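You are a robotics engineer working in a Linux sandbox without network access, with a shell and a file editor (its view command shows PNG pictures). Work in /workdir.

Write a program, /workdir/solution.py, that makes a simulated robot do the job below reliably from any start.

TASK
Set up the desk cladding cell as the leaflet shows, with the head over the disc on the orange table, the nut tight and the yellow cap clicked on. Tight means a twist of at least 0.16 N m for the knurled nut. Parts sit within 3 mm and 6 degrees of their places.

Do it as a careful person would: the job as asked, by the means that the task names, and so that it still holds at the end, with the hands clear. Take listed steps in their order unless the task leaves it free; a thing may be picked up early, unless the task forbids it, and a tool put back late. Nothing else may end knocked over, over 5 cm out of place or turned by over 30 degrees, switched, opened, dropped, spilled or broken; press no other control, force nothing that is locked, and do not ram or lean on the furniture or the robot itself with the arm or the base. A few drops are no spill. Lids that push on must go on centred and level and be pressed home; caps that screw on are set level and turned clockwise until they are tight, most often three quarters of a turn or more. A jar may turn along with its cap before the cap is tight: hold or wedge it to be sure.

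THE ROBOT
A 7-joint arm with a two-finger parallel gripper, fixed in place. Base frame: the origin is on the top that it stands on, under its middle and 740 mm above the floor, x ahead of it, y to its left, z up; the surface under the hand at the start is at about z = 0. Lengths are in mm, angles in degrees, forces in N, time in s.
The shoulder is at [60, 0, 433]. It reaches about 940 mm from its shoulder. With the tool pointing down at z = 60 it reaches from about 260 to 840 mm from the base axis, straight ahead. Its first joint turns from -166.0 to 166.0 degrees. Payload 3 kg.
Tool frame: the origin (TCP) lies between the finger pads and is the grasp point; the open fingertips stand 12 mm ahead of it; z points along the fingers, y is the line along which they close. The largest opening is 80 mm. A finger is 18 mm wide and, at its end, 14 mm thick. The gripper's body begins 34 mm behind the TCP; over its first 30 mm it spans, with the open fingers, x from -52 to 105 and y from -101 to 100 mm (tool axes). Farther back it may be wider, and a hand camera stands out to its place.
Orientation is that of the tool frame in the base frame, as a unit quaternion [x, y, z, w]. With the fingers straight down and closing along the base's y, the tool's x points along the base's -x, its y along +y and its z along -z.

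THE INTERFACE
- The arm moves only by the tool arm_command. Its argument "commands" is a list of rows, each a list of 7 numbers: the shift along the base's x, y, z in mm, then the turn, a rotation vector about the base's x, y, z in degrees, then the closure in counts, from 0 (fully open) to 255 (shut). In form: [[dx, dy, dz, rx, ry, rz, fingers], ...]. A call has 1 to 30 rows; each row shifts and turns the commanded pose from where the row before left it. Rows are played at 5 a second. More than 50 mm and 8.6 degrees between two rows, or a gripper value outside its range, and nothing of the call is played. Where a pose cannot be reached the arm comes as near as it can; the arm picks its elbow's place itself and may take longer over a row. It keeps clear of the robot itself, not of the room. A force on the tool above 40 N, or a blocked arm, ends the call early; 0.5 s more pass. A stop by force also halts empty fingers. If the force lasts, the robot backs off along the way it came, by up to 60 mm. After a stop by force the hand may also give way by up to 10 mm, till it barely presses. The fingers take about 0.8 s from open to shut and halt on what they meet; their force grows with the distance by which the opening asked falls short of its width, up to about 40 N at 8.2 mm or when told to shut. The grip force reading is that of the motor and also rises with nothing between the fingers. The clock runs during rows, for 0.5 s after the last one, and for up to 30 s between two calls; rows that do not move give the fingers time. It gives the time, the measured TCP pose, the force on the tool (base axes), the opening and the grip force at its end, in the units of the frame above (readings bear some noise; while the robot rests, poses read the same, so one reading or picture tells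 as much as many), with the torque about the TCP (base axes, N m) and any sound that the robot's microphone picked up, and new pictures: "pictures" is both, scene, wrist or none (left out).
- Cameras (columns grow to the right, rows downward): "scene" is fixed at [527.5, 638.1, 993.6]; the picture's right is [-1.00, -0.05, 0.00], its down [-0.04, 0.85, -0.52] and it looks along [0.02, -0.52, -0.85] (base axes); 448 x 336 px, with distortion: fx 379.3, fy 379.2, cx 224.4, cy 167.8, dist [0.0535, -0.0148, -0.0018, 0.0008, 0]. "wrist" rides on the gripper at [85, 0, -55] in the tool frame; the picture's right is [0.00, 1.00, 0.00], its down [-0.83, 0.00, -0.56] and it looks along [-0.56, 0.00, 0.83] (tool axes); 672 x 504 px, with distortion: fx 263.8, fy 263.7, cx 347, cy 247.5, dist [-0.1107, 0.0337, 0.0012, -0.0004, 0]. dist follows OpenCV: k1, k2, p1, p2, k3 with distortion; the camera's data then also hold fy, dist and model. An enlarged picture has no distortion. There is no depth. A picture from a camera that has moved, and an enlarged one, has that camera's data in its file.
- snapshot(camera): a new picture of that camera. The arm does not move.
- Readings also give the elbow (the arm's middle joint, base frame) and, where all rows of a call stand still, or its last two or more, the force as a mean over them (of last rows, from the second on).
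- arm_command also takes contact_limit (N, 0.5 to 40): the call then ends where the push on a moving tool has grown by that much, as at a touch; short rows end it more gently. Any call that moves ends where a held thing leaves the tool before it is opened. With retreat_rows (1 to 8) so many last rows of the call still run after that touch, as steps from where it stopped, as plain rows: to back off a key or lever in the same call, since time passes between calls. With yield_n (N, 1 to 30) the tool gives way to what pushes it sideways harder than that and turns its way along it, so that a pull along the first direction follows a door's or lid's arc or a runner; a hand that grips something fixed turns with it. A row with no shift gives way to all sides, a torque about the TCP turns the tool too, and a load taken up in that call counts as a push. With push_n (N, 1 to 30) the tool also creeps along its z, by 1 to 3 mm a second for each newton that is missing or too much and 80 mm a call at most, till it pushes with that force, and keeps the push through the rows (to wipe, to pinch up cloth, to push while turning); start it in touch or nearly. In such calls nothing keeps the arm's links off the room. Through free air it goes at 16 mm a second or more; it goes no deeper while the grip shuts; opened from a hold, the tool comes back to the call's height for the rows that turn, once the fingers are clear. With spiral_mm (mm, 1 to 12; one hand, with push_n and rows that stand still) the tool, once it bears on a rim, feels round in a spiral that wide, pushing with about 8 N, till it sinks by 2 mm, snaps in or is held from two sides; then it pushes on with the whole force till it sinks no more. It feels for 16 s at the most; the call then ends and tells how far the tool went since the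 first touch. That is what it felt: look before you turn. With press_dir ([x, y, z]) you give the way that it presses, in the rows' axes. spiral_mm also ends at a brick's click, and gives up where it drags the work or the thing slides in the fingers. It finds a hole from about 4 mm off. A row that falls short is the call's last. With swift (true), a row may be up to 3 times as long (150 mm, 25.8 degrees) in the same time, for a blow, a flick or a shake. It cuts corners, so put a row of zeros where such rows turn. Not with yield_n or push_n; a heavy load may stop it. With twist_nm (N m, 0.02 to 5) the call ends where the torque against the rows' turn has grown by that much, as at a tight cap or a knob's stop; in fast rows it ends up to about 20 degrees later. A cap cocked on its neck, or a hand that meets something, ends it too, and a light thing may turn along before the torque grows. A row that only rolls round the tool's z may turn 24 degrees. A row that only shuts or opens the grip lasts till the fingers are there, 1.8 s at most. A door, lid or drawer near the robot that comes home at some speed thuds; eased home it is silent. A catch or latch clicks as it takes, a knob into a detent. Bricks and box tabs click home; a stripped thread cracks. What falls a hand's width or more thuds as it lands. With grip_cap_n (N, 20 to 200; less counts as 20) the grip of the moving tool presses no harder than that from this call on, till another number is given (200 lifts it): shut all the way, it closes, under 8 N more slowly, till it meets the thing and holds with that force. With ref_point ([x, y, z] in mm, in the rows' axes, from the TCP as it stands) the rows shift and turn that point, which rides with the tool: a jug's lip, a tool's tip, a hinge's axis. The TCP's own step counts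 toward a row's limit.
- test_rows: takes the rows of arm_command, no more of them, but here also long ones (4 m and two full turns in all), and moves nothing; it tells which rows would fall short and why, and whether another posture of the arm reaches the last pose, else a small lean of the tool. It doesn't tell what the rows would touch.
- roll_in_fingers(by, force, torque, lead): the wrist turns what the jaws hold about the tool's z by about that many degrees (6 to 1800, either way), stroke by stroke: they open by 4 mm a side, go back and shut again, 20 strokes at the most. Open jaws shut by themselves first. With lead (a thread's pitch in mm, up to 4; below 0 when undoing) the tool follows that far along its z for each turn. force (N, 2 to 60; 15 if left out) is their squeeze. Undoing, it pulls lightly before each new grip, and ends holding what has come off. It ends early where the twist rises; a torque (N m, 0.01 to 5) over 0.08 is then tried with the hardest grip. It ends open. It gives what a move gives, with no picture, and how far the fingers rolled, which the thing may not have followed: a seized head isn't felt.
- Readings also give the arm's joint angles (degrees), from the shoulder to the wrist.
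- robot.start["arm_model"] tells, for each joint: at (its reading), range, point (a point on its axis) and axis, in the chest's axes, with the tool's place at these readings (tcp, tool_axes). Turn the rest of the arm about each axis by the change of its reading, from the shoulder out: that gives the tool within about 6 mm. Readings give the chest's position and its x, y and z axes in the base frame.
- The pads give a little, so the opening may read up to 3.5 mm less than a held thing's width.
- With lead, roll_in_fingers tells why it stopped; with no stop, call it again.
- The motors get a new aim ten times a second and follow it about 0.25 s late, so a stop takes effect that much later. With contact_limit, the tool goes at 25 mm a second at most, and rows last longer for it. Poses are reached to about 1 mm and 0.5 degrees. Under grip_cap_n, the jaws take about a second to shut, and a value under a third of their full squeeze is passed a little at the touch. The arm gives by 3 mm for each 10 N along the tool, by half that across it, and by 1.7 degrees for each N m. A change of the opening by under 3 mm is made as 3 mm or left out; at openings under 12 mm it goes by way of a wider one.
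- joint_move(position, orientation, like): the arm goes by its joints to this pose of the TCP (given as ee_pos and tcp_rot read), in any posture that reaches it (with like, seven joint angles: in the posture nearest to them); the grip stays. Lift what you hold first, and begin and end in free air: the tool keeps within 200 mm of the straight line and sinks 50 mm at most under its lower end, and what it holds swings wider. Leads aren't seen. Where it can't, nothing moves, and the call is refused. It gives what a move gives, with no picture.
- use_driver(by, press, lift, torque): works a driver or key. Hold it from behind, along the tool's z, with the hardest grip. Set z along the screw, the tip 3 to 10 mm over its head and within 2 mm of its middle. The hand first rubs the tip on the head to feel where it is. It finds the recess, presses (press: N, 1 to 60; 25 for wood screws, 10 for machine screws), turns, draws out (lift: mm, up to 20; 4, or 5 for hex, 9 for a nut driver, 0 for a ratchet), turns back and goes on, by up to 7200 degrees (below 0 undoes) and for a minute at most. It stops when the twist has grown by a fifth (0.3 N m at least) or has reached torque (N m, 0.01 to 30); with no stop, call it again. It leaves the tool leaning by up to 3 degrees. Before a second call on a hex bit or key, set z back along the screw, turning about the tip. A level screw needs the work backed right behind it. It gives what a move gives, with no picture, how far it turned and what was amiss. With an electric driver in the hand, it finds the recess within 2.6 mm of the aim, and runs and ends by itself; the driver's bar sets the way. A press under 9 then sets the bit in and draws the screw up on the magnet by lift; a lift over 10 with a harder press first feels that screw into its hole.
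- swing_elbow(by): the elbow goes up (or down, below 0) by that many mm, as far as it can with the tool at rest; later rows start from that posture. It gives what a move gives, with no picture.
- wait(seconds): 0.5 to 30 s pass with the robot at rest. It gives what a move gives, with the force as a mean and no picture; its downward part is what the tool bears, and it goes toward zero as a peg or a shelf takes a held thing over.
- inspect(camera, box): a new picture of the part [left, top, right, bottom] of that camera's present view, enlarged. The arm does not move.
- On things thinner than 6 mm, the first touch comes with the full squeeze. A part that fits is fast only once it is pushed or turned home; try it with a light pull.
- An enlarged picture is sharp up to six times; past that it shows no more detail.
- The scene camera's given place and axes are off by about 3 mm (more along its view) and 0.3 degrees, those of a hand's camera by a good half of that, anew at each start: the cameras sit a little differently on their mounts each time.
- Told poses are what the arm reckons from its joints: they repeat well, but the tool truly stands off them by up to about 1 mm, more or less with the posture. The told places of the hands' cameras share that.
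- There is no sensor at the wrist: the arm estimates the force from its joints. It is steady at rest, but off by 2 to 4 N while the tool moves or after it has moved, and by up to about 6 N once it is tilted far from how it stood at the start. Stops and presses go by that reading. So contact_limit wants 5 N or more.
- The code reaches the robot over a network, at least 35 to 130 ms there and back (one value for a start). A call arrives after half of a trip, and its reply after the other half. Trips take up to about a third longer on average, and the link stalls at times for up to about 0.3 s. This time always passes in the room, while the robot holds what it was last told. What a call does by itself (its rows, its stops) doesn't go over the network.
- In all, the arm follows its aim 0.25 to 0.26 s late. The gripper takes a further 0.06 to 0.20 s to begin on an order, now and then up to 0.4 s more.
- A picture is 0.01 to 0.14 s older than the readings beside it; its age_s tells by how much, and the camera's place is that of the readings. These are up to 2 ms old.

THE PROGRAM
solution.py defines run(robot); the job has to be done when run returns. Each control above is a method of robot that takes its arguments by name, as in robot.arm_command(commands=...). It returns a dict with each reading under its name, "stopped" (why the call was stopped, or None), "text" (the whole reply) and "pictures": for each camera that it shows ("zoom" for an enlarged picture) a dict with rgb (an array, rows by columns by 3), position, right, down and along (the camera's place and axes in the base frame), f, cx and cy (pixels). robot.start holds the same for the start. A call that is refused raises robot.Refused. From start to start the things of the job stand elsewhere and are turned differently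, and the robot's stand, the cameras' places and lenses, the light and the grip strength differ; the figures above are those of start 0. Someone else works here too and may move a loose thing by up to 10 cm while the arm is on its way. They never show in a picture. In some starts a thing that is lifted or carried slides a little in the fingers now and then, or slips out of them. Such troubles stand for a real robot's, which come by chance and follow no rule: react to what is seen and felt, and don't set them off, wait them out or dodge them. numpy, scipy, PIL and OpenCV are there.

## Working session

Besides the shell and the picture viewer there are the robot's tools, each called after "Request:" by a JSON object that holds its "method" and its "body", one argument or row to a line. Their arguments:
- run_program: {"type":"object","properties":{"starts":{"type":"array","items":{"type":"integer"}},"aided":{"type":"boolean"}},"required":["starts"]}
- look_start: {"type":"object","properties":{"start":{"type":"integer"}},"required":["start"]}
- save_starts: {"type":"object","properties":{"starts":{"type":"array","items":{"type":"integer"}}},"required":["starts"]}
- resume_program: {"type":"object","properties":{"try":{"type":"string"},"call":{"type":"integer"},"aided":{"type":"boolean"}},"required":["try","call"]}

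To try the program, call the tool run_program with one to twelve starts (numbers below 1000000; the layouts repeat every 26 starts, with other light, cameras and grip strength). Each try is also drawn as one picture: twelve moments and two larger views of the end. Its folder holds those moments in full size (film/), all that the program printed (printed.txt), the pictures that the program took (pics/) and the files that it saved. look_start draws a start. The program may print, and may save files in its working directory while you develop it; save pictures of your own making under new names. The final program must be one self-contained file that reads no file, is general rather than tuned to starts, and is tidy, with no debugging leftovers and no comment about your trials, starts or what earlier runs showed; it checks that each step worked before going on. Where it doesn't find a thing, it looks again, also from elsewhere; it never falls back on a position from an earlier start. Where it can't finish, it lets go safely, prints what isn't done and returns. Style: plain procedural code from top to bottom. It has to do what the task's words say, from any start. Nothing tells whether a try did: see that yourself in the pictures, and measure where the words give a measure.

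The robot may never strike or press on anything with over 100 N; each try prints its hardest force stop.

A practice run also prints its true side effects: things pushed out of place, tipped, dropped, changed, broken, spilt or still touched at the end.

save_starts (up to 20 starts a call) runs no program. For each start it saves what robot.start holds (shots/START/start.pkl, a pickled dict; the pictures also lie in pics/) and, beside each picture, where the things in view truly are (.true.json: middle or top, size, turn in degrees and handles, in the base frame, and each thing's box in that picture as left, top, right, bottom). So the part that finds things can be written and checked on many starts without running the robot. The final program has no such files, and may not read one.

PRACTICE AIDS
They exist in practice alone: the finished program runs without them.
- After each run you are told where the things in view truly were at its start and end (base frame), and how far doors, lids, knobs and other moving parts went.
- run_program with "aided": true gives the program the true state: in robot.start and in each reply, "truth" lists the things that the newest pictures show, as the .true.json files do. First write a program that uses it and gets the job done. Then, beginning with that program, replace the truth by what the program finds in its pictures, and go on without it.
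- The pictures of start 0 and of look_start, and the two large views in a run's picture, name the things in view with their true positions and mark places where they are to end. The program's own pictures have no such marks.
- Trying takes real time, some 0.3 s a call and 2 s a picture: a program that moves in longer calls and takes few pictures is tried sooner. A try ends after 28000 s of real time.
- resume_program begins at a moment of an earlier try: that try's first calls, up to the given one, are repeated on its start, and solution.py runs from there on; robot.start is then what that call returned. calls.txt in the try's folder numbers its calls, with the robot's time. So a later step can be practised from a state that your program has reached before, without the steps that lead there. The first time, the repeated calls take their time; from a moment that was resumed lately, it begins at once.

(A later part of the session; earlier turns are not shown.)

```bash
cd /workdir && cat src/50_fitting.py
```

```text
# ---------------------------------------------------------------- fitting solids to pictures

def outline(name, T):
    return apply(T, skin(SHAPES[name], 12))


def in_sight(view, name, points):
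    """Which points lie in the picture with no other known thing in front of them."""
    eye = view.T[:3, 3]
    pixels = project(view, points)
    keep = in_picture(view, pixels)
    if view.mask is not None and keep.any():
        keep &= sample(view.mask, pixels)[:, 0] > 0.5
    ignored = SHEETS + ROOM + [S.held] + (FIXED if name in FIXED else ["cell"])
    others = {other: (SHAPES[other], T) for other, T in S.things.items() if other not in ignored}
    for other, (shape, T) in {**others, **view.in_front}.items():
        if other != name and keep.any():
            ray, offset = unit(points - eye), apply(T, middle(shape)) - eye
            near = keep & (np.linalg.norm(np.cross(ray, offset), axis=1) < radius(shape) + 1)
            keep[near] = ~hidden(shape, unapply(T, points[near]), unapply(T, eye))
    return keep


def edges_in_view(view, name, T):
    """The edges of a thing that a view should show. Of a sheet only the outline counts."""
    shape, eye = SHAPES[name], unapply(T, view.T[:3, 3])
    points, directions = edges(shape, eye, np.clip(radius(shape) / 25, 1, 4))
    keep = in_sight(view, name, apply(T, points))
    if name in SHEETS:
        outward = points - middle(shape)
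        on_face = np.abs(outward) > skin(shape, 6).max(0) - middle(shape) - 0.01
        keep &= (on_face & (outward * (eye - points) > 0)).sum(1) < 2
    return points[keep], directions[keep]


def copies(name, views):
    """Copies of the views to fit a thing to. A sheet is also told from the bright rails behind it by hue alone."""
    return [SimpleNamespace(**{**vars(view), "soft": soft, "first": view.T}) for view in views
            for soft in ([view.soft / view.soft.sum(2, keepdims=True)] if name in SHEETS else []) + [view.soft]]


def edge_offsets(view, points, directions, reach):
    """For each edge point: the way across the edge, how far that way the picture's edge lies, and its clearness."""
    across = unit(np.cross(points - view.T[:3, 3], directions))
    pitch = max(np.median(unapply(view.T, points)[:, 2]) / view.f, reach / 25, 0.12)
    reach = max(reach, 1.5 * pitch)
    steps = pitch * np.arange(-int(reach / pitch) - 2, int(reach / pitch) + 3)
    here = project(view, points)
    sideways, along = project(view, points + across) - here, project(view, points + directions * 1.5 * pitch) - here
    profile = sum(sample(view.soft, (here + k * along)[:, None] + steps[:, None] * sideways[:, None]) for k in (-1, 0, 1))
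    slope = np.linalg.norm(profile[:, 2:] - profile[:, :-2], axis=2) / profile.mean((1, 2))[:, None]
    before, peak, after, steps = slope[:, :-2], slope[:, 1:-1], slope[:, 2:], steps[2:-2]
    score = (peak >= before) * (peak > after) * (peak > 0.045) * np.minimum(peak, 0.4) * np.exp(-3 * (steps / reach) ** 2)
    best = np.arange(len(points)), score.argmax(1)
    between = 0.5 * (before - after)[best] / (before - 2 * peak + after - 1e-6)[best]
    offset = steps[best[1]] + pitch * np.clip(between, -0.5, 0.5)
    return across, offset, (score[best] > 0) * np.minimum(peak[best] / 0.12, 1) / (1 + (2.5 * offset / reach) ** 2) ** 2


def levers(points, across, centre):
    """How the edges move across themselves with a shift and with a turn, in degrees, about a centre."""
    return np.concatenate([across, np.radians(np.cross(points - centre, across))], 1)


def fit(name, guess, views, doubt, reach=4, axes=np.eye(3), slack=0.15, mount_doubt=0.001):
    """The pose T that best explains the views, with the share and the surplus length of edges that they confirm.

    doubt tells how far the guess may be off in shifts along, and turns about, the given axes. Each view's
    camera may be off by the slack, and all of them alike by mount_doubt; that error is given too.
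    """
    views, frame = copies(name, views), np.kron(np.eye(2), axes)
    camera_doubt = np.kron([max(slack, view.slack) for view in views] + [mount_doubt], [1, 1, 1, 0.1, 0.1, 0.1])
    prior = block_diag(np.diag(camera_doubt ** -2.0), frame @ np.diag(np.asarray(doubt, float) ** -2) @ frame.T)
    centre, steps, T = apply(guess, middle(SHAPES[name])), np.zeros((len(views) + 2, 6)), guess
    for k, reach in enumerate(np.geomspace(reach, 0.7, 9 if reach < 7 else 15)):
        if k % 3 == 0:
            outlines = [edges_in_view(view, name, T) for view in views]
        normal, pull, shown = prior.copy(), -prior @ steps.ravel(), []
        for i, (view, (points, directions)) in enumerate(zip(views, outlines)):
            if len(points) > 20:
                world = apply(T, points)
                across, offset, weight = edge_offsets(view, world, directions @ T[:3, :3].T, reach)
                shown.append(np.sqrt(weight))
                J = np.zeros((len(points), len(steps), 6))
                J[:, i] = J[:, -2] = -levers(unapply(view.T, world), across @ view.T[:3, :3], 0)
                J[:, -1] = levers(world, across, centre + steps[-1, :3])
                J, weight = J.reshape(len(points), -1), 2 * weight / max(reach, 1)
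                normal, pull = normal + J.T @ (J * weight[:, None]), pull + J.T @ (weight * offset)
        steps += np.linalg.solve(normal, pull).reshape(-1, 6)
        T = about(centre, steps[-1]) @ guess
        for view, step in zip(views, steps):
            view.T = view.first @ nudge(step + steps[-2])
    newest = shown[-1].mean() if shown else 0
    shown = np.concatenate(shown + [np.zeros(5)])
    return SimpleNamespace(T=T, share=shown.mean(), newest=newest, surplus=(shown - 0.45).sum(), mount_error=steps[-2])


def scan(name, T, views, frame, spans, count=3):
    """The poses near T whose edges match the views best. Spans list shifts along, and turns about, a frame's axes."""
    steps = np.array(list(product(*map(np.atleast_1d, spans))), float)
    turns, score = turn(steps[:, 3:], 1).astype(np.float32), np.zeros(len(steps))
    for view in copies(name, views):
        points, directions = edges_in_view(view, name, T)
        some = slice(None, None, 1 + len(points) // 200)
        points, directions = apply(T, points[some]), directions[some] @ T[:3, :3].T
        across = 0.9 * unit(np.cross(points - view.T[:3, 3], directions))
        view.T = np.linalg.inv(frame) @ view.T
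        for first in range(0, len(steps) * (len(points) > 20), 2000):
            batch = slice(first, first + 2000)
            a, b = (sample(view.soft, project(view, unapply(frame, points + side) @ turns[batch].transpose(0, 2, 1)
                                              + steps[batch, None, :3])) for side in (across, -across))
            score[batch] += np.minimum(np.linalg.norm(a - b, axis=2) / (a + b).sum(2), 0.06).mean(1)
    found, leverage = [], np.repeat([1, np.radians(radius(SHAPES[name]))], 3)
    for _ in range(count):
        best = steps[score.argmax()]
        found.append(frame @ nudge(best) @ np.linalg.inv(frame) @ T)
        score[np.linalg.norm((steps - best) * leverage, axis=1) < 3] = -1
    return found


def tint(values):
    """Redness and blueness of logarithmic colours."""
    return values[..., 0] - values[..., 1], values[..., 2] - values[..., 1]


def has_colour(name, values):
    """Which of some logarithmic colours are a thing's."""
    measures = *tint(values), values.mean(-1)
    return np.all([(low <= value) & (value <= high) for value, (low, high) in zip(measures, COLOURS[name])], 0)


def colour_fits(name, T, views):
    """Whether the views show the part's colour where it would stand."""
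    shape, colours = SHAPES[name], []
    surface = skin(shape, 4)[np.abs(distance(shape, skin(shape, 4))) < 0.2]
    for view in views:
        points = apply(T, surface[~hidden(shape, surface, unapply(T, view.T[:3, 3]))])
        points = points[in_sight(view, name, points)]
        if len(points):
            colours.append(np.log(sample(view.soft, project(view, points)) / view.level))
    return bool(colours) and has_colour(name, np.median(np.concatenate(colours), 0))


def register(views, name, doubt):
    """Corrects the pose of views from the scene's camera by a thing whose own pose is known."""
    place, span, results = S.things[name], np.arange(-3 * doubt, 3.1 * doubt, 0.75), []
    for seen in [place] + scan(name, place, views, views[0].T, [span, span, 0, 0, 0, 0]):
        T = place @ np.linalg.inv(seen) @ views[0].T
        shifted = [SimpleNamespace(**{**vars(view), "T": T, "slack": 0}) for view in views]
        result = fit(name, place, shifted, [0.01] * 6, 2, slack=0.01, mount_doubt=doubt)
        T = T @ nudge(result.mount_error)
        shift = np.linalg.norm((unapply(T, place[:3, 3]) - unapply(views[0].T, place[:3, 3]))[:2])
        results.append((result.share - 0.03 * shift / doubt, T))
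    merit, T = max(results, key=lambda result: result[0])
    log("register", name, merit, unapply(T, S.things[name][:3, 3]) - unapply(views[0].T, S.things[name][:3, 3]), [round(float(r[0]), 2) for r in results])  #DBG
    if merit > 0.38:
        for view in views:
            view.T = T


# ---------------------------------------------------------------- searching

def resting(name, rotation, spot=(0, 0)):
    """The pose of a part that lies on the desk, turned so, with its middle over a spot."""
    centre = rotation @ middle(SHAPES[name])
    return pose([spot[0] - centre[0], spot[1] - centre[1], -(skin(SHAPES[name], 2) @ rotation[2]).min()], rotation)


def upended(name, T):
    return T @ about(middle(SHAPES[name]), [0, 0, 0, 0, 180, 0])


def uncovered(view, without):
    """The view, with a mask of the pixels in which no known thing stands."""
    mask = np.pad(np.ones(np.subtract(view.rgb.shape[:2], 8), np.float32), 4)
    solids = {name: (SHAPES[name], T) for name, T in S.things.items() if name not in without}
    for shape, T in {**solids, **view.in_front}.values():
        for piece in shape:
            points = apply(T, skin((piece[:-1] + (False,),), 12))
            points = points[unapply(view.T, points)[:, 2] > 0.3 * np.linalg.norm(points - view.T[:3, 3], axis=1)]
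            if len(points):
                cv2.fillConvexPoly(mask, cv2.convexHull(project(view, points).astype(np.int32)), 0)
    return SimpleNamespace(**{**vars(view), "mask": cv2.erode(mask, np.ones((7, 7)))})


def level_grid(spot, spread, height):
    span = np.arange(-spread, spread, 2.0)
    return np.stack(np.broadcast_arrays(spot[0] + span, spot[1] + span[:, None], height), -1)


def peaks(scores, least, apart):
    """The indices of the local maxima of a grid of scores, the highest first."""
    tops = np.argwhere((scores > least) & (scores == cv2.dilate(scores, np.ones((apart, apart)))))
    return sorted(map(tuple, tops), key=lambda top: -scores[top])


def edge_map(views, places):
    """The edges that the views show on a level grid of places, as complex numbers."""
    total, weights = 0, 1e-6
    for view in views:
        pixels, rays = project(view, places), unit(view.T[:3, 3] - places)
        blur = 0.7 * view.f / (view.T[2, 3] - places[0, 0, 2])
        flat = np.log(sample(cv2.GaussianBlur(view.soft, (0, 0), blur), pixels))
        field = ((cv2.Scharr(flat, -1, 0, 1) - 1j * cv2.Scharr(flat, -1, 1, 0)) ** 2).sum(2) / 32 ** 2
        weight = sample(view.mask, pixels)[..., 0] * (rays @ view.T[:3, 2] < 0) * rays[..., 2] ** 10
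        total, weights = total + weight * field / (np.abs(field) + 0.06 ** 2), weights + weight
    return gaussian_filter(total / weights, 0.6).astype(np.complex64)


def likely_poses(name, stance, views, spot, spread):
    """Scores and poses round a spot at which the upper edges of a thing in this stance match the views, the best first."""
    points, directions = edges(SHAPES[name], unapply(stance, Z * 1e5), 1.5)
    points, directions = apply(stance, points), directions @ stance[:3, :3].T
    level = np.abs(directions[:, 2]) < 0.75
    height = np.percentile(points[level, 2], 55, method="nearest")
    keep = level & (np.abs(points[:, 2] - height) < 14)
    points, directions = points[keep] @ [1, 1j, 0], directions[keep] @ [1, 1j, 0]
    places = level_grid(spot, spread, height)
    spectrum = fft2(edge_map(views, places))
    standing = name in ROUND and abs(stance[2, 2]) > 0.99
    yaws = np.linspace(0, 360, 1 if standing else 24 + int(np.abs(points).max()), endpoint=False)
    scores = []
    for spin in np.exp(1j * np.radians(yaws)):
        pattern, at = np.zeros(spectrum.shape, np.complex64), np.round(points * spin / 2)
        np.add.at(pattern, (at.imag.astype(int), at.real.astype(int)), (directions * spin) ** 2 / len(points))
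        scores.append(ifft2(spectrum * fft2(pattern).conj()).real)
    best, which = np.max(scores, 0), np.argmax(scores, 0)
    return [(best[top] * len(points) ** 0.3, pose(places[top] * [1, 1, 0], turn(Z, yaws[which[top]])) @ stance)
            for top in peaks(best, 0.2, 7)[:30]]


def novelties(views, earlier, spot, spread):
    """Places at which the views show edges that earlier views from the same poses did not, the plainest first."""
    places, gain = level_grid(spot, spread, 20), 0
    for view, old in zip(views, earlier):
        view = uncovered(view, FIXED)
        now, then = (edge_map([SimpleNamespace(**{**vars(one), "mask": view.mask})], places) for one in (view, old))
        gain = np.maximum(gain, gaussian_filter(np.maximum(np.minimum(np.abs(now - then), np.abs(now)) - 0.25, 0), 6))
    DBG.gain = gain  #DBG
    log("novelties", [(places[top][:2].round(), round(float(gain[top]), 3)) for top in peaks(gain, 0.01, 25)[:6]])  #DBG
    return [places[top] for top in peaks(gain, 0.12, 25)]


def clashes(name, T):
    """Whether a part in this pose would lie well within the desk or another thing."""
    points = apply(T, skin(SHAPES[name], 8))
    return points[:, 2].min() < -4 or any((distance(SHAPES[other], unapply(place, points)) < -3).mean() > 0.2
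                                          for other, place in S.things.items() if other not in (name, S.held))


def settle(name, guess, views, masked):
    """The best fit near a rough guess. It has to hold both with and without the edges of other things."""
    lean, centre = 0.3 if abs(guess[2, 2]) > 0.99 else 5, apply(guess, middle(SHAPES[name]))

    def refined(T):
        return fit(name, T, masked, [8, 8, lean if len(views) > 1 else 0.3, lean, lean, 8], 5, slack=0.7)

    best = refined(guess)
    if best.share > 0.15 and lean > 1:
        spans = np.arange(-14, 15, 2), np.arange(-14, 15, 2), 0, 0, 0, np.arange(-12, 13, 6)
        others = [T for yaw in (0, 90, 180, 270)
                  for T in scan(name, about(centre, [0, 0, 0, 0, 0, yaw]) @ guess, masked, pose(centre), spans, 1 if yaw else 3)]
        best = max(best, *map(refined, others + [best.T]), key=lambda result: result.surplus)
    if best.share > 0.35:
        best = min(best, fit(name, best.T, views, [0.1] * 6, 2, slack=0.7), key=lambda result: result.share)
    log("   cand", name, apply(best.T, middle(SHAPES[name])), "tilt", round(angle(best.T[:3, 2], Z)), round(best.share, 2), round(best.surplus))  #DBG
    return best


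def search(name, views, spot, spread):
    """Fits of a part that rests on the desk anywhere round a spot, the best first."""
    found = []
    for rest in RESTS[name] + LEANING.get(name, []):
        masked = [uncovered(view, (name, "holder" if rest == UPRIGHT else "")) for view in views]
        guesses = (T for _, T in likely_poses(name, resting(name, turn(rest, 1)), masked, spot, spread)
                   if colour_fits(name, T, views) and not clashes(name, T))
        results = [settle(name, T, views, masked) for T in islice(guesses, 3)]
        found += [result for result in results if result.share > 0.36 and colour_fits(name, result.T, views)]
        found.sort(key=lambda result: -result.surplus)
        if found and is_plain(found[0]):
            break
    return found


def tilts(name):
    """Rotations that bring each side of a part to the top, about 20 degrees apart."""
    for polar in range(0, 91 if name in REVERSIBLE + list(MARKS) else 181, 15 if name in ROUND else 18):
        count = 1 if name in ROUND else max(1, 4 * round(4 * np.sin(np.radians(polar))))
        for azimuth in np.arange(count) * 360 / count:
            yield turn(Y, polar) @ turn(Z, azimuth)


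def search_askew(name, views, spot):
    """Fits of a part that lies near a spot at any tilt and on anything. The first view is from above."""
    shape, ground, above = SHAPES[name], height_map(), [uncovered(views[0], [*FIXED, *S.seated])]
    levels = np.arange(spot[2], max(spot[2], ground.roomy[map_index(spot)]) + 20, 30)
    stands = [pose(Z * level - rotation @ middle(shape), rotation) for rotation in tilts(name) for level in levels]
    guesses = [guess for stand in stands for guess in likely_poses(name, stand, above, spot, 40 + round(radius(shape)))[:6]]
    guesses = (T for _, T in sorted(guesses, key=lambda guess: -guess[0])
               if np.linalg.norm((apply(T, middle(shape)) - spot)[:2]) < 30 + radius(shape) / 2 and colour_fits(name, T, views[:1]))
    for guess in islice(guesses, 20):
        centre, near = apply(guess, middle(shape)), (-1.5, 0, 1.5)
        along_ray = pose(centre, swing(Z, views[0].T[:3, 3] - centre))
        (T,) = scan(name, guess, views, along_ray, [near, near, np.arange(-24, 25, 3), (-8, 0, 8), (-8, 0, 8), 0], 1)
        for reach in 5, 3:
            result = fit(name, T, views, [6, 6, 6, 12, 12, 12], reach, slack=0.4)
            T = result.T
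        result.T = upended(name, T) if name in REVERSIBLE and T[2, 2] < 0 else T
        log("   cand", name, apply(T, middle(shape)), "tilt", round(angle(guess[:3, 2], Z)), round(angle(T[:3, 2], Z)), round(result.share, 2), round(result.surplus), headroom(ground.wide, T[None], skin(shape, 4))[0])  #DBG
        if headroom(ground.wide, T[None], skin(shape, 4))[0] < 4 and any(colour_fits(name, T, [view]) for view in views):
            yield result


def search_guard(views, spot):
    """A fit of the guard in any pose near a spot. Random poses are bred to cover its colour in all the views."""
    face = np.array(list(product(range(-80, 81, 10), [0], range(-22, 23, 11))), np.float32)
    votes = [np.pad(has_colour("guard", np.log(view.soft))[1:-1, 1:-1] - np.float32(0.35), 1) for view in views]
    steps = S.chance.normal([*spot, 0, 0, 0], [30, 30, 30, 90, 90, 90], (6000, 6))
    for scale in np.geomspace(20, 0.4, 30):
        turns, score = turn(steps[:, 3:], 1).astype(np.float32), 0
        points = face @ turns.transpose(0, 2, 1) + steps[:, None, :3]
        for view, vote in zip(views, votes):
            ray = view.T[:3, 3] - steps[:, :3]
            area = (np.abs((unit(ray) * turns[:, :, 1]).sum(1)) + 0.07) / (ray ** 2).sum(1)
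            score = score + area * sample(vote, project(view, points)).mean((1, 2))
        best = steps[score.argsort()[-60:]]
        steps = np.concatenate([best, S.chance.normal(np.repeat(best, 20, 0), scale)])
    result = fit("guard", nudge(best[-1]) @ pose(-middle(SHAPES["guard"])), views, [6] * 6, 6, slack=0.4)
    result = fit("guard", result.T, views, [6] * 6, 3, slack=0.4)
    log("   cand guard", best[-1, :3], apply(result.T, middle(SHAPES["guard"])), "normal", result.T[:3, 1], round(result.share, 2), round(result.surplus))  #DBG
    result.T = upended("guard", result.T) if result.T[2, 2] < 0 else result.T
    return result


def is_plain(result):
    return result.T[2, 2] > 0.99 and result.share > 0.52 and result.surplus > 20


def find_leaflet(views):
    """Tries poses behind the holder for the one whose outline parts warm paper from what is round it."""
    shifts = np.stack(np.meshgrid(np.arange(130, 330, 6), np.arange(200, 480, 8), 0), -1).reshape(-1, 1, 3)
    foot, side = np.linspace(-200, 200, 20), np.linspace(10, 200, 8)
    best, guess = -np.inf, None
    for yaw in np.arange(-21, 22, 1.5):
        lean, score = pose(rotation=turn(Z, yaw) @ turn(Y, 27)), 0
        rims = np.array([[(0, y, inset) for y in foot] + [(0, s * (210 - inset), z) for z in side for s in (-1, 1)]
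                         for inset in (4, -5)])
        points = apply(S.things["cell"], apply(lean, rims)[:, None] + shifts)
        for view in views:
            pixels = project(view, points)
            inner, outer = np.log(sample(view.soft, pixels)) @ [1, 0, -0.6]
            score = score + (np.clip(inner - outer, -0.1, 0.1) * in_picture(view, pixels).all(0)).sum(1)
        if score.max() > best:
            best, guess = score.max(), S.things["cell"] @ pose(shifts[score.argmax(), 0]) @ lean
    return fit("leaflet", guess, views, [5, 5, 0.1, 0.1, 0.1, 1], slack=0.7).T


def patch_of(name, view, height, least_area):
    """Where the largest patch of a thing's colour lies if it is at that height, or None if it is too small."""
    coloured = has_colour(name, np.log(view.soft)) & (True if view.mask is None else view.mask > 0)
    count, _, stats, centres = cv2.connectedComponentsWithStats(coloured.astype(np.uint8))
    if count < 2:
        return None
    largest = 1 + stats[1:, cv2.CC_STAT_AREA].argmax()
    ray = view.T[:3, :3] @ [*((centres[largest] - view.centre) / view.f), 1]
    depth = (height - view.T[2, 3]) / min(ray[2], -0.1)
    log("patch", name, view.T[:3, 3] + ray * depth, stats[largest, cv2.CC_STAT_AREA] * (depth / view.f) ** 2)  #DBG
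    return view.T[:3, 3] + ray * depth if stats[largest, cv2.CC_STAT_AREA] * (depth / view.f) ** 2 > least_area else None


def find_cell(view):
    spot = patch_of("cell", view, 44, 2500)
    guesses = [] if spot is None else likely_poses("cell", pose(), [uncovered(view, FIXED)], spot, 200)
    results = [fit("cell", T, [view], [9, 9, 0.3, 0.3, 0.3, 5], 6, slack=2) for _, T in guesses[:3]]
    log("cell", spot, [(round(r.share, 2), round(r.surplus)) for r in results])  #DBG
    return max((r for r in results if r.share > 0.5), key=lambda r: r.surplus, default=None)
```

```bash
cd /workdir && cat src/60_planning.py src/80_job.py
```

```text
# ---------------------------------------------------------------- choosing grasps

@lru_cache(None)
def grasps(name):
    """The tool poses in a part's frame that hold it, each with the jaws' width and a cost."""
    found, points = [], skin(SHAPES[name], 4)
    for lean in range(-170, 181, 10):
        R = turn(Y, lean) @ DOWN
        pads = [(pose([x, y, z], turn(Z, spin) @ R), width, cost) for x, y, z, spin, width, cost in GRIPS[name]]
        stand_off = np.sign(R[2, 2]) * (9 * np.abs(R[2]).sum() + 0.4)
        pads += [(pose([x, stand_off, 26], turn(X, 90) @ R), 52, 1 + x / 70) for x in EDGE_GRIPS.get(name, ())]
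        found += [(tool, width, cost) for pad, width, cost in pads for tool in [pad @ pose(-PAD * Z)]
                  if distance(HAND, unapply(tool, points)).min() > 4]
    return [np.array(column) for column in zip(*found)]


def variants(name, T):
    """The poses of a part that look the same as this one."""
    spins = np.array([0] if name == "arm" else range(0, 360, 15) if name in ROUND else [0, 180])
    if name in ROUND and abs(T[2, 2]) < 0.98:
        spins = np.degrees(np.arctan2(T[2, 1], T[2, 0])) + np.array([0, 180])
    poses = [T @ pose(rotation=turn(Z, spin)) for spin in spins]
    return np.array(poses + [upended(name, other) for other in poses if name in REVERSIBLE and T[2, 2] < 0.3])


def alike(name, T, near):
    """The variant of a part's pose that is turned most like another pose."""
    if name in ROUND:
        return pose(T[:3, 3], swing(near[:3, 2], T[:3, 2]) @ near[:3, :3])
    return min(variants(name, T), key=lambda other: np.linalg.norm(rotation_between(other, near)))


def seat_pose(seat):
    return S.things[seat.host] @ seat.at if seat.host else seat.at


def stances(name, seat, putting):
    """The poses that a part may have in the fingers at a seat, and which of them are tipped.

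    A sheet may be taken, and a little less racked, askew. A part may be put on the desk by an edge, to tip onto its face.
    """
    stands, tipped = variants(name, seat_pose(seat)), []
    if name in SHEETS and seat.host != "plate" and stands[0, 2, 2] > 0.85:
        pivot, tilts = (Z * 0, (0, -4, 4)) if seat.host else (Z * (SHAPES[name][0][4] - 9), range(-25, 26, 5))
        stands = np.concatenate([stands @ about(pivot, [0, 0, 0, tilt, 0, 0]) for tilt in tilts])
    elif putting and not seat.host and name in LOOSE:
        for T, axis in product(stands, (X, -X, Y, -Y)):
            tilted = [T @ about(middle(SHAPES[name]), [0, 0, 0, *tilt * axis]) for tilt in (45, 25, 14)]
            lowest = [outline(name, on_edge)[:, 2].min() for on_edge in tilted]
            tipped += [lifted(tilted[k], -lowest[k]) for k in (1, 2) if lowest[k - 1] < lowest[k]][:1]
    return np.array([*stands, *tipped]), np.arange(len(stands) + len(tipped)) >= len(stands)


def options_at(name, seat, ground, choice=None, putting=True):
    """For each grasp, the best way to stand at a seat with it: its cost, the part's pose, a drop, and joint angles."""
    holds, widths, hold_costs = choice or grasps(name)
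    stands, tipped = stances(name, seat, putting)
    tools = stands[:, None] @ holds
    cost, drop, joints = np.full(tools.shape[:2], np.inf), np.zeros(tools.shape[:2]), np.zeros(tools.shape[:2] + (7,))
    askew = np.abs(tools[..., 2, 1])
    usable = (tools[..., 2, 2] < (-0.995 if seat is SEATS["nut"] else -0.42)) & ((askew < 0.15) | (name in SHEETS))
    usable &= (hold_costs < ROUGH) | (seat.host is None)
    usable &= (widths > 10) | (tools[..., 2, 3] > outline(name, stands[0])[:, 2].max() - 32) | (name != "guard")
    for width in set(widths):
        chosen = usable & (widths == width)
        jaws = np.concatenate([skin(fingers(width + room), 3) for room in (1, JAW_ROOM)])
        tight, wide = (np.minimum(headroom(heights, tools[chosen], jaws), headroom(heights, tools[chosen], skin(HAND, 7)) - 3)
                       for heights in (ground.tight, ground.wide))
        drop[chosen] = np.maximum(0, 1.4 - tight)
        cost[chosen] = np.where(drop[chosen] > seat.drop, np.inf, drop[chosen] / 10 + 1.2 * (wide < tight - 3) * (wide < 1))
    lean = np.arccos(np.clip(-tools[..., 2, 2], -1, 1))
    cost += lean + 2 * lean ** 2 + 12 * askew * (name in SHEETS) + ROUGH * tipped[:, None]
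    chosen = np.isfinite(cost)
    if chosen.any():
        joints[chosen], effort = postures(tools[chosen], ground, seat.depth + 50 if seat.host else 70)
        cost[chosen] += effort
    best = cost.argmin(0), np.arange(len(holds))
    return SimpleNamespace(seat=seat, cost=cost[best], to_leave=cost[~tipped].min(0), stand=stands[best[0]], drop=drop[best],
                           joints=joints[best])


def free_spot(ground):
    """A place on the desk with room round it, at an easy distance from the robot."""
    spots = apply(S.things["cell"], np.stack(np.meshgrid(range(-240, 121, 10), range(130, 561, 10), 0), -1).reshape(-1, 3))
    room = 2 * cv2.distanceTransform((ground.bare < 1).astype(np.uint8), cv2.DIST_L2, 5)[map_index(spots)]
    reach = np.linalg.norm(spots[:, :2] - S.shoulder[:2], axis=1)
    return spots[np.argmax(np.minimum(room, 125) - 0.35 * np.maximum(np.abs(reach - 520) - 50, 0))]


def stopovers(name, ground):
    """Seats at which a part can be put down, to be taken anew."""
    slots = [seat for seat in IN_RACK * (name in SHEETS) + ON_END_IN_RACK * (name == "guard")
             if ground.tight[map_index(seat_pose(seat)[:3, 3])] < 40]
    spot = free_spot(ground)
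    rests = [ON_CONE, TIP_UP] if name == "nozzle" else [rest for rest in RESTS.get(name, []) if rest != ON_HEAD]
    turns = [turn(Z, yaw) @ turn(rest, 1) for rest in rests
             for yaw in range(0, 1 if name in ROUND and rest == UPRIGHT else 360, 45)]
    return slots + [IN_TUBE] * (name == "nozzle") + [Seat(None, resting(name, rotation, spot), 0, 0) for rotation in turns]


def overhung(name, without):
    """Whether another loose part lies on this one."""
    above = height_map([other for other in S.things if other not in LOOSE or other in (name, *without, *S.seated)])
    points = apply(S.things[name], skin(SHAPES[name], 3))
    return (above.bare[map_index(points)] > points[:, 2].max() + 2).any()


def plan(name, seat, doubts=0, without=()):
    """The first move of the cheapest way to bring a part to a seat, or None. Doubts are extra costs of its grasps."""
    ground, here = height_map((name, *without)), S.things[name]
    holds, widths, hold_costs = choice = [column.copy() for column in grasps(name)]
    if S.held:
        holds[S.grasp] = np.linalg.inv(S.in_hand)
    elif name not in S.seated and overhung(name, without):
        return None
    source = Seat(None, here, S.seated[name].depth if name in S.seated else 20, 0)
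    stops = [options_at(name, place, ground, choice, place is seat) for place in (source, seat)]
    stops[0].to_leave = np.where(np.arange(len(holds)) == S.grasp, 0, np.inf) if S.held else stops[0].cost + doubts
    stops[1].cost += doubts
    if (stops[0].to_leave + stops[1].cost + hold_costs).min() > REGRASP:
        stops += [options_at(name, place, ground, choice) for place in stopovers(name, ground)]
    moves = np.array([[first.to_leave + last.cost for last in stops] for first in stops]) + hold_costs + REGRASP
    rest_of_way = np.where(np.arange(len(stops)) == 1, 0, np.inf)
    for _ in stops:
        rest_of_way[2:] = (moves.min(2) + rest_of_way).min(1)[2:]
    total = moves[0] + rest_of_way[:, None]
    if not np.isfinite(total.min()):
        return None
    to, k = np.unravel_index(total.argmin(), total.shape)
    ends = [SimpleNamespace(seat=stop.seat, stance=np.linalg.inv(seat_pose(stop.seat)) @ stop.stand[k], drop=stop.drop[k],
                            joints=stop.joints[k]) for stop in (stops[0], stops[to])]
    log("plan", name, "to", ends[1].seat.host, "final" if to == 1 else "stopover", "cost", total.min() - REGRASP, stops[0].to_leave[k], stops[to].cost[k], "grip", apply(holds[k], PAD * Z), "leans", [round(angle(-Z, (seat_pose(e.seat) @ e.stance @ holds[k])[:3, 2])) for e in ends], "askew", [round(90 - angle(-Z, (seat_pose(e.seat) @ e.stance @ holds[k])[:3, 1])) for e in ends], "drop", ends[1].drop)  #DBG
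    return SimpleNamespace(name=name, grasp=k, hold=holds[k], width=widths[k], source=ends[0], target=ends[1])


def corridors(points, ground):
    """The headings and lengths by which a part can slide over the desk, each with the room that it gains."""
    low, tall = (2 * cv2.distanceTransform((ground.bare < height).astype(np.uint8), cv2.DIST_L2, 5) for height in (1, 45))
    room, lengths = np.minimum(low, 30) + np.minimum(tall, 130) / 2, np.arange(0, 101, 5)
    for heading in range(0, 360, 5):
        moved = points + lengths[:, None, None] * (turn(Z, heading) @ X)
        rubbing = (moved[..., 2] + 3 < ground.bare[map_index(moved)]).sum(1)
        merit = room[map_index(moved)].mean(1) - np.abs(np.linalg.norm(moved[:, 0, :2] - S.shoulder[:2], axis=1) - 520) / 15
        for k in 8, 14, 20:
            if rubbing[:k + 1].max() <= rubbing[0] + 2 and merit[k] > merit[0] + 3:
                yield heading, lengths[k], merit[k] - merit[0]


def strokes_to_try(points, ground):
    """Ways to push a part, the simplest first: the heading, the length, four turns of the tool, its opening and its height."""
    height = np.ptp(points[:, 2])
    plain = product(corridors(points, ground), range(0, 360, 90), [0], range(-25, 26, 5), (-0.1, 0.1), (0, 78),
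                    [min(3.5, 0.35 * height)])
    strokes = np.array([(*way, *rest) for way, *rest in plain]).reshape(-1, 9)
    varied = strokes + S.chance.normal(size=strokes.shape) * [0, 0, 0, 0, 7, 10, 12, 0, 0]
    varied[:, 8] += S.chance.random(len(varied)) ** 2 * 0.6 * height
    strokes = np.concatenate([strokes, varied])
    costs = np.abs(strokes[:, 4:]) @ [1 / 3, 1 / 5, 1 / 3, 1 / 40, 1] - strokes[:, 2]
    return np.delete(strokes[costs.argsort()], 2, 1)


def plan_push(name):
    """A stroke of the fingers that pushes a part into the open: its two ends, joint angles and an opening; or None."""
    ground, crowded, hand = height_map([name]), height_map(), skin(HAND, 9)
    points, centre = apply(S.things[name], skin(SHAPES[name], 5)), apply(S.things[name], middle(SHAPES[name]))
    foot, top = max(points[:, 2].min(), 0), points[:, 2].max()
    for margin, stroke in product(("tight", "bare"), strokes_to_try(points, ground)):
        heading, length, spin, skew, lean, askew, opening, tip = stroke
        way, R = turn(Z, heading) @ X, turn(Z, heading + spin + skew) @ turn(Y, lean) @ turn(X, askew) @ DOWN
        jaws = skin(fingers(opening), 4)
        finger = jaws[(jaws[:, 1] * R[2, 1] <= 0) | (opening == 0)] @ R.T
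        low = finger[finger[:, 2] - finger[:, 2].min() < top - foot - tip]
        front = low[low @ way > (low @ way).max() - 3].mean(0)
        rear = centre + way * (((points - centre) @ way).min() - 3)
        tools = np.tile(pose([*(rear - front)[:2], foot + tip - finger[:, 2].min()], R), (25, 1, 1))
        tools[:, :3, 3] += np.linspace(-4, length + 2, 25)[:, None] * way
        checks = (crowded, tools[:1], hand), (crowded, tools[:1], jaws), (ground, tools, jaws), (ground, tools, hand)
        if all(headroom(getattr(heights, margin), *what).min() > 0.6 * min(tip, 3.3) for heights, *what in checks):
            joints, effort = postures(tools[[0, -1]], ground, 70)
            if effort.max() < 6 and np.abs(joints[0] - joints[1]).max() < 1:
                log("push", name, tools[0, :3, 3], tools[-1, :3, 3], margin, stroke, effort)  #DBG
                return tools[0], tools[-1], joints[0], opening


def hemmed_in_later(name):
    """Whether the parts that go on before this one would leave no way to take it."""
    if name not in S.things or np.linalg.norm(unapply(S.things["cell"], S.things[name][:3, 3])[:2]) > 240:
        return False
    now = dict(S.things)
    for other in LOOSE[:LOOSE.index(name)]:
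        S.things[other] = seat_pose(SEATS[other])
    ground = height_map([other for other in LOOSE[LOOSE.index(name):]])
    S.things = now
    return np.isinf(options_at(name, Seat(None, now[name], 20, 0), ground, putting=False).cost).all()


# ---------------------------------------------------------------- looking round

DESK_MIDDLE, DESK_SPREAD = (-20, 190, 0), 432


def look_for_cell():
    ground = height_map(floor=270)
    spots = [patch_of("cell", view, 44, 2500) for view in S.cameras.values()] + [np.array([550, y, 0]) for y in (0, 300, -300)]
    for spot in spots:
        if spot is not None:
            look_down(spot, 480, ground)
            found = find_cell(make_view(S.robot.snapshot(camera="wrist")["pictures"]["wrist"], "wrist"))
            if found:
                return levelled(found.T, found.T[:3, 3])
    raise Trouble("the cell is nowhere to be seen")


def calibrate_camera():
    """Looks at the cell from four sides; that tells how the camera sits on the hand, and where the cell is."""
    ground, cell = height_map(), S.things["cell"]
    tools = np.array([pose([*cell[:2, 3], 300], turn(Z, yaw) @ DOWN) for yaw in range(0, 360, 15)])
    joints, effort = postures(tools, ground)
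    first = np.argmin(effort + 3 * np.abs(joints[:, 6] + np.pi))
    travel(tools[first], joints[first], ground)
    views = []
    for quarter in range(4):
        if quarter:
            by_joints(S.aim @ pose(rotation=turn(Z, 90)), S.joints + np.eye(7)[6] * np.pi / 2)
        views.append(close_up(outline("cell", cell)))
    result = fit("cell", cell, views, [20, 20, 0.3, 0.3, 0.3, 5], 12, mount_doubt=2.5)
    log("calibration", result.share, result.mount_error, (S.mount @ nudge(result.mount_error))[:3, 3])  #DBG
    S.mount_error = result.mount_error
    S.cell = levelled(lifted(result.T, -result.T[2, 3]), result.T[:3, 3] * [1, 1, 0])
    update("cell", S.cell)


def tour_of_desk():
    """Takes the hand's camera over each part of the desk in turn."""
    ground = height_map(floor=100)
    for x, y in (80, -20), (80, 200), (80, 420), (-170, 420), (-170, 200), (-170, -20):
        look_down(apply(S.things["cell"], [x, y, 0]), 480, ground)
        yield overview()


def repeat_tour():
    """New views from the same poses as on the first tour."""
    set_jaws(80)
    for view in S.tour:
        travel(view.tool, view.joints, height_map(floor=100))
        yield overview()


def look_closer(name, spot):
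    """Looks at a spot from above and from two sides, and notes the part if it is there."""
    outward, views = unit((spot - S.shoulder) * [1, 1, 0]), []
    with suppress(Trouble):
        for face in None, outward, np.cross(Z, outward):
            look_down(spot, max(380, spot[2] + 250), height_map(floor=100), face)
            views.append(close_up(spot + [0 * Z, 140 * Z], 110) if name == "guard" else close_up(spot[None], 80))
    if len(views) < 2:
        return
    if name == "guard":
        found = [search_guard(views, spot) for _ in range(4)]
    else:
        found = [*search(name, views, spot, 70), *search_askew(name, views, spot)]
    found = [result for result in found if result.share > 0.46 and not clashes(name, result.T)]
    log("closer", name, spot, "views", DBG.views, len(views), [(round(float(r.share), 2), round(r.surplus)) for r in found])  #DBG
    if found:
        best = max(found, key=lambda result: result.surplus).T
        S.things[name] = lifted(best, max(0, -outline(name, best)[:, 2].min()))
        right_way_round(name, views[0])
        log("found", name, apply(S.things[name], middle(SHAPES[name])), dbg_true(name, S.things[name]))  #DBG


def find_parts(views, spot, spread, earlier=()):
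    """Checks the loose parts against the views, and searches round a spot for those that are not in their places."""
    for name in LOOSE:
        if name in S.things and name not in S.seated:
            result = fit(name, S.things[name], views, [3, 3, 0.5, 0.5, 0.5, 3], 4, slack=0.7)
            log("   check", name, result.share, result.surplus)  #DBG
            if result.share < 0.35 and result.surplus < -10:
                forget(name)
    doubtful = {}
    for name in "arm", "body", "nozzle", "cap", "nut", "lens", "disc", "block", "collar":
        guesses = [] if name in S.things else search(name, views, spot, spread)
        log("guess", name, apply(guesses[0].T, middle(SHAPES[name])), guesses[0].share, guesses[0].surplus, dbg_true(name, guesses[0].T)) if guesses else 0  #DBG
        if guesses and is_plain(guesses[0]) and len(views) > 1:
            S.things[name] = guesses[0].T
        elif name not in S.things:
            doubtful[name] = [apply(guess.T, middle(SHAPES[name])) for guess in guesses[:3]]
    for name, spots in doubtful.items():
        spots = (novelties(views, earlier, spot, spread)[:3] if earlier else []) + spots
        for k, place in enumerate(spots):
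            if name not in S.things and all(np.linalg.norm(place - tried) > 30 for tried in spots[:k]):
                look_closer(name, place)


def survey():
    cell = look_for_cell()
    S.things.update({name: cell for name in FIXED}, leaflet=cell @ pose([170, 320, 0], turn(Y, 27)))
    for name, seat in zip(["guard"] + PANELS, IN_RACK):
        S.things[name], S.seated[name] = seat_pose(seat), seat
    calibrate_camera()
    S.tour, from_afar = zip(*[(view, close_up(outline("cell", S.things["cell"]), 25, "scene")) for view in tour_of_desk()])
    from_afar = sorted(from_afar, key=lambda view: len(edges_in_view(view, "plate", S.things["plate"])[0]))[-2:]
    for doubt in 7, 3:
        register(from_afar, "plate", doubt)
    S.cameras["scene"].T = from_afar[0].T
    del S.things["leaflet"]
    S.things["leaflet"] = find_leaflet(S.tour)
    find_parts(S.tour, apply(S.things["cell"], DESK_MIDDLE), DESK_SPREAD)
    dump("things", S.things)  #DBG


def look_near_hand(name):
    """Looks for a part in and on those of its seats that are near the hand."""
    spot = S.tool[:3, 3]
    for seat in [SEATS[name]] + (IN_RACK if name in SHEETS else [IN_TUBE] * (name == "nozzle")):
        near = seat.host in S.things and np.linalg.norm((seat_pose(seat)[:3, 3] - spot)[:2]) < 90
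        if near and name not in S.things and not any(other is seat for other in S.seated.values()):
            look_at_seat(name, seat)
            if name in S.things and sits_on(name, seat) and name not in LAST_BIT:
                S.seated[name] = seat
            elif name in LOOSE:
                forget(name)
                look_closer(name, apply(seat_pose(seat), middle(SHAPES[name])))


def look_again(name):
    """Finds a part anew: at its seat, on the desk, wherever something has changed since the first tour, and farther out."""
    spots = apply(S.things["cell"], list(product((-220, 0, 220), range(-440, 700, 220), [0])))
    spots = sorted(spots, key=lambda spot: np.linalg.norm(spot - S.tool[:3, 3]))
    look_near_hand(name)
    if name in LOOSE and name not in S.things:
        find_parts(list(repeat_tour()), apply(S.things["cell"], DESK_MIDDLE), DESK_SPREAD, S.tour)
    for spot in spots:
        if name not in PANELS and name not in S.things and abs(np.linalg.norm((spot - S.shoulder)[:2]) - 530) < 330:
            with suppress(Trouble):
                look_down(spot, 450, height_map(floor=100))
                if name in LOOSE:
                    find_parts([overview()], spot, 220)
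                elif (gold := patch_of(name, uncovered(overview(), FIXED + SHEETS), 25, 1200)) is not None:
                    look_closer(name, gold)
    if name not in S.things:
        raise Trouble(f"the {name} is nowhere to be seen")


# ---------------------------------------------------------------- the job

def back_off():
    """After a mishap: takes the hand up, and notes whether it is empty, or else how the part sits in it now."""
    play(steps_between(S.tool, lifted(S.tool, np.clip(330 - S.tool[2, 3], 0, 80)), 15))
    if S.held and (S.closure < 255 or S.opening < max(1.5, S.held_width - 12)):
        forget(S.held)
        S.held = None
    if S.held:
        S.held_width = min(S.held_width, S.opening)
        with suppress(Trouble):
            measure_held([close_up(outline(S.held, S.tool @ S.in_hand), 30, camera) for camera in ("wrist", "scene")])


def set_aside(name):
    bring(name, stopovers(name, height_map([name]))[0], False)


def make_way(name, seat):
    """Takes away a neighbour that keeps the hand from a part, or else pushes the part into the open."""
    for other in LOOSE:
        near = other in S.things and np.linalg.norm((S.things[other] - S.things[name])[:3, 3]) < 170
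        if near and other != name and other not in S.seated and plan(name, seat, without=[other]):
            return set_aside(other)
    push(name)


def bring(name, seat, may_clear=True):
    """Brings a part to a seat, by way of stopovers if need be, and tries again after mishaps."""
    doubts = np.zeros(len(grasps(name)[0]))
    for _ in range(12):
        if name not in S.things:
            look_again(name)
        if S.seated.get(name) is seat:
            return
        move = plan(name, seat, doubts)
        if S.held and not move:
            break
        try:
            if not move:
                make_way(name, seat) if may_clear else push(name)
                continue
            if not S.held:
                take(move)
            put(move.target)
            if move.target.seat is seat:
                return
        except Trouble as trouble:
            log("TROUBLE", trouble)  #DBG
            back_off()
            if move and name in S.things:
                doubts[move.grasp] += 2.5
    raise Trouble(f"the {name} could not be put in its place")


def withdraw():
    """Sets down what is still held, and takes the hand up, clear of everything."""
    if S.held:
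        with suppress(Trouble):
            set_aside(S.held)
    with suppress(Trouble):
        if S.held:
            feel_down(lifted(S.aim, -S.aim[2, 3]), 7)
            let_go()
    with suppress(Trouble):
        look_down(S.things.get("cell", S.tool)[:3, 3], 480, height_map())


def run(robot):
    begin(robot)
    try:
        survey()
        for name in LOOSE + PANELS[:2]:
            if name == "arm":
                for other in filter(hemmed_in_later, LOOSE[4:]):
                    with suppress(Trouble):
                        set_aside(other)
            bring(name, SEATS[name])
        with suppress(Trouble):
            bring("guard", IN_RACK[1])
        if S.held:
            raise Trouble("the guard can't be put down")
        for name in "panel 3", "guard":
            bring(name, SEATS[name])
    except Trouble as trouble:
        print("Gave up:", trouble)
    withdraw()
    dbg_final()  #DBG
    left = [name for name in SEATS if S.seated.get(name) is not SEATS[name]]
    print("Not done: " + ", ".join(left) if left else "The cell is set up.")
```

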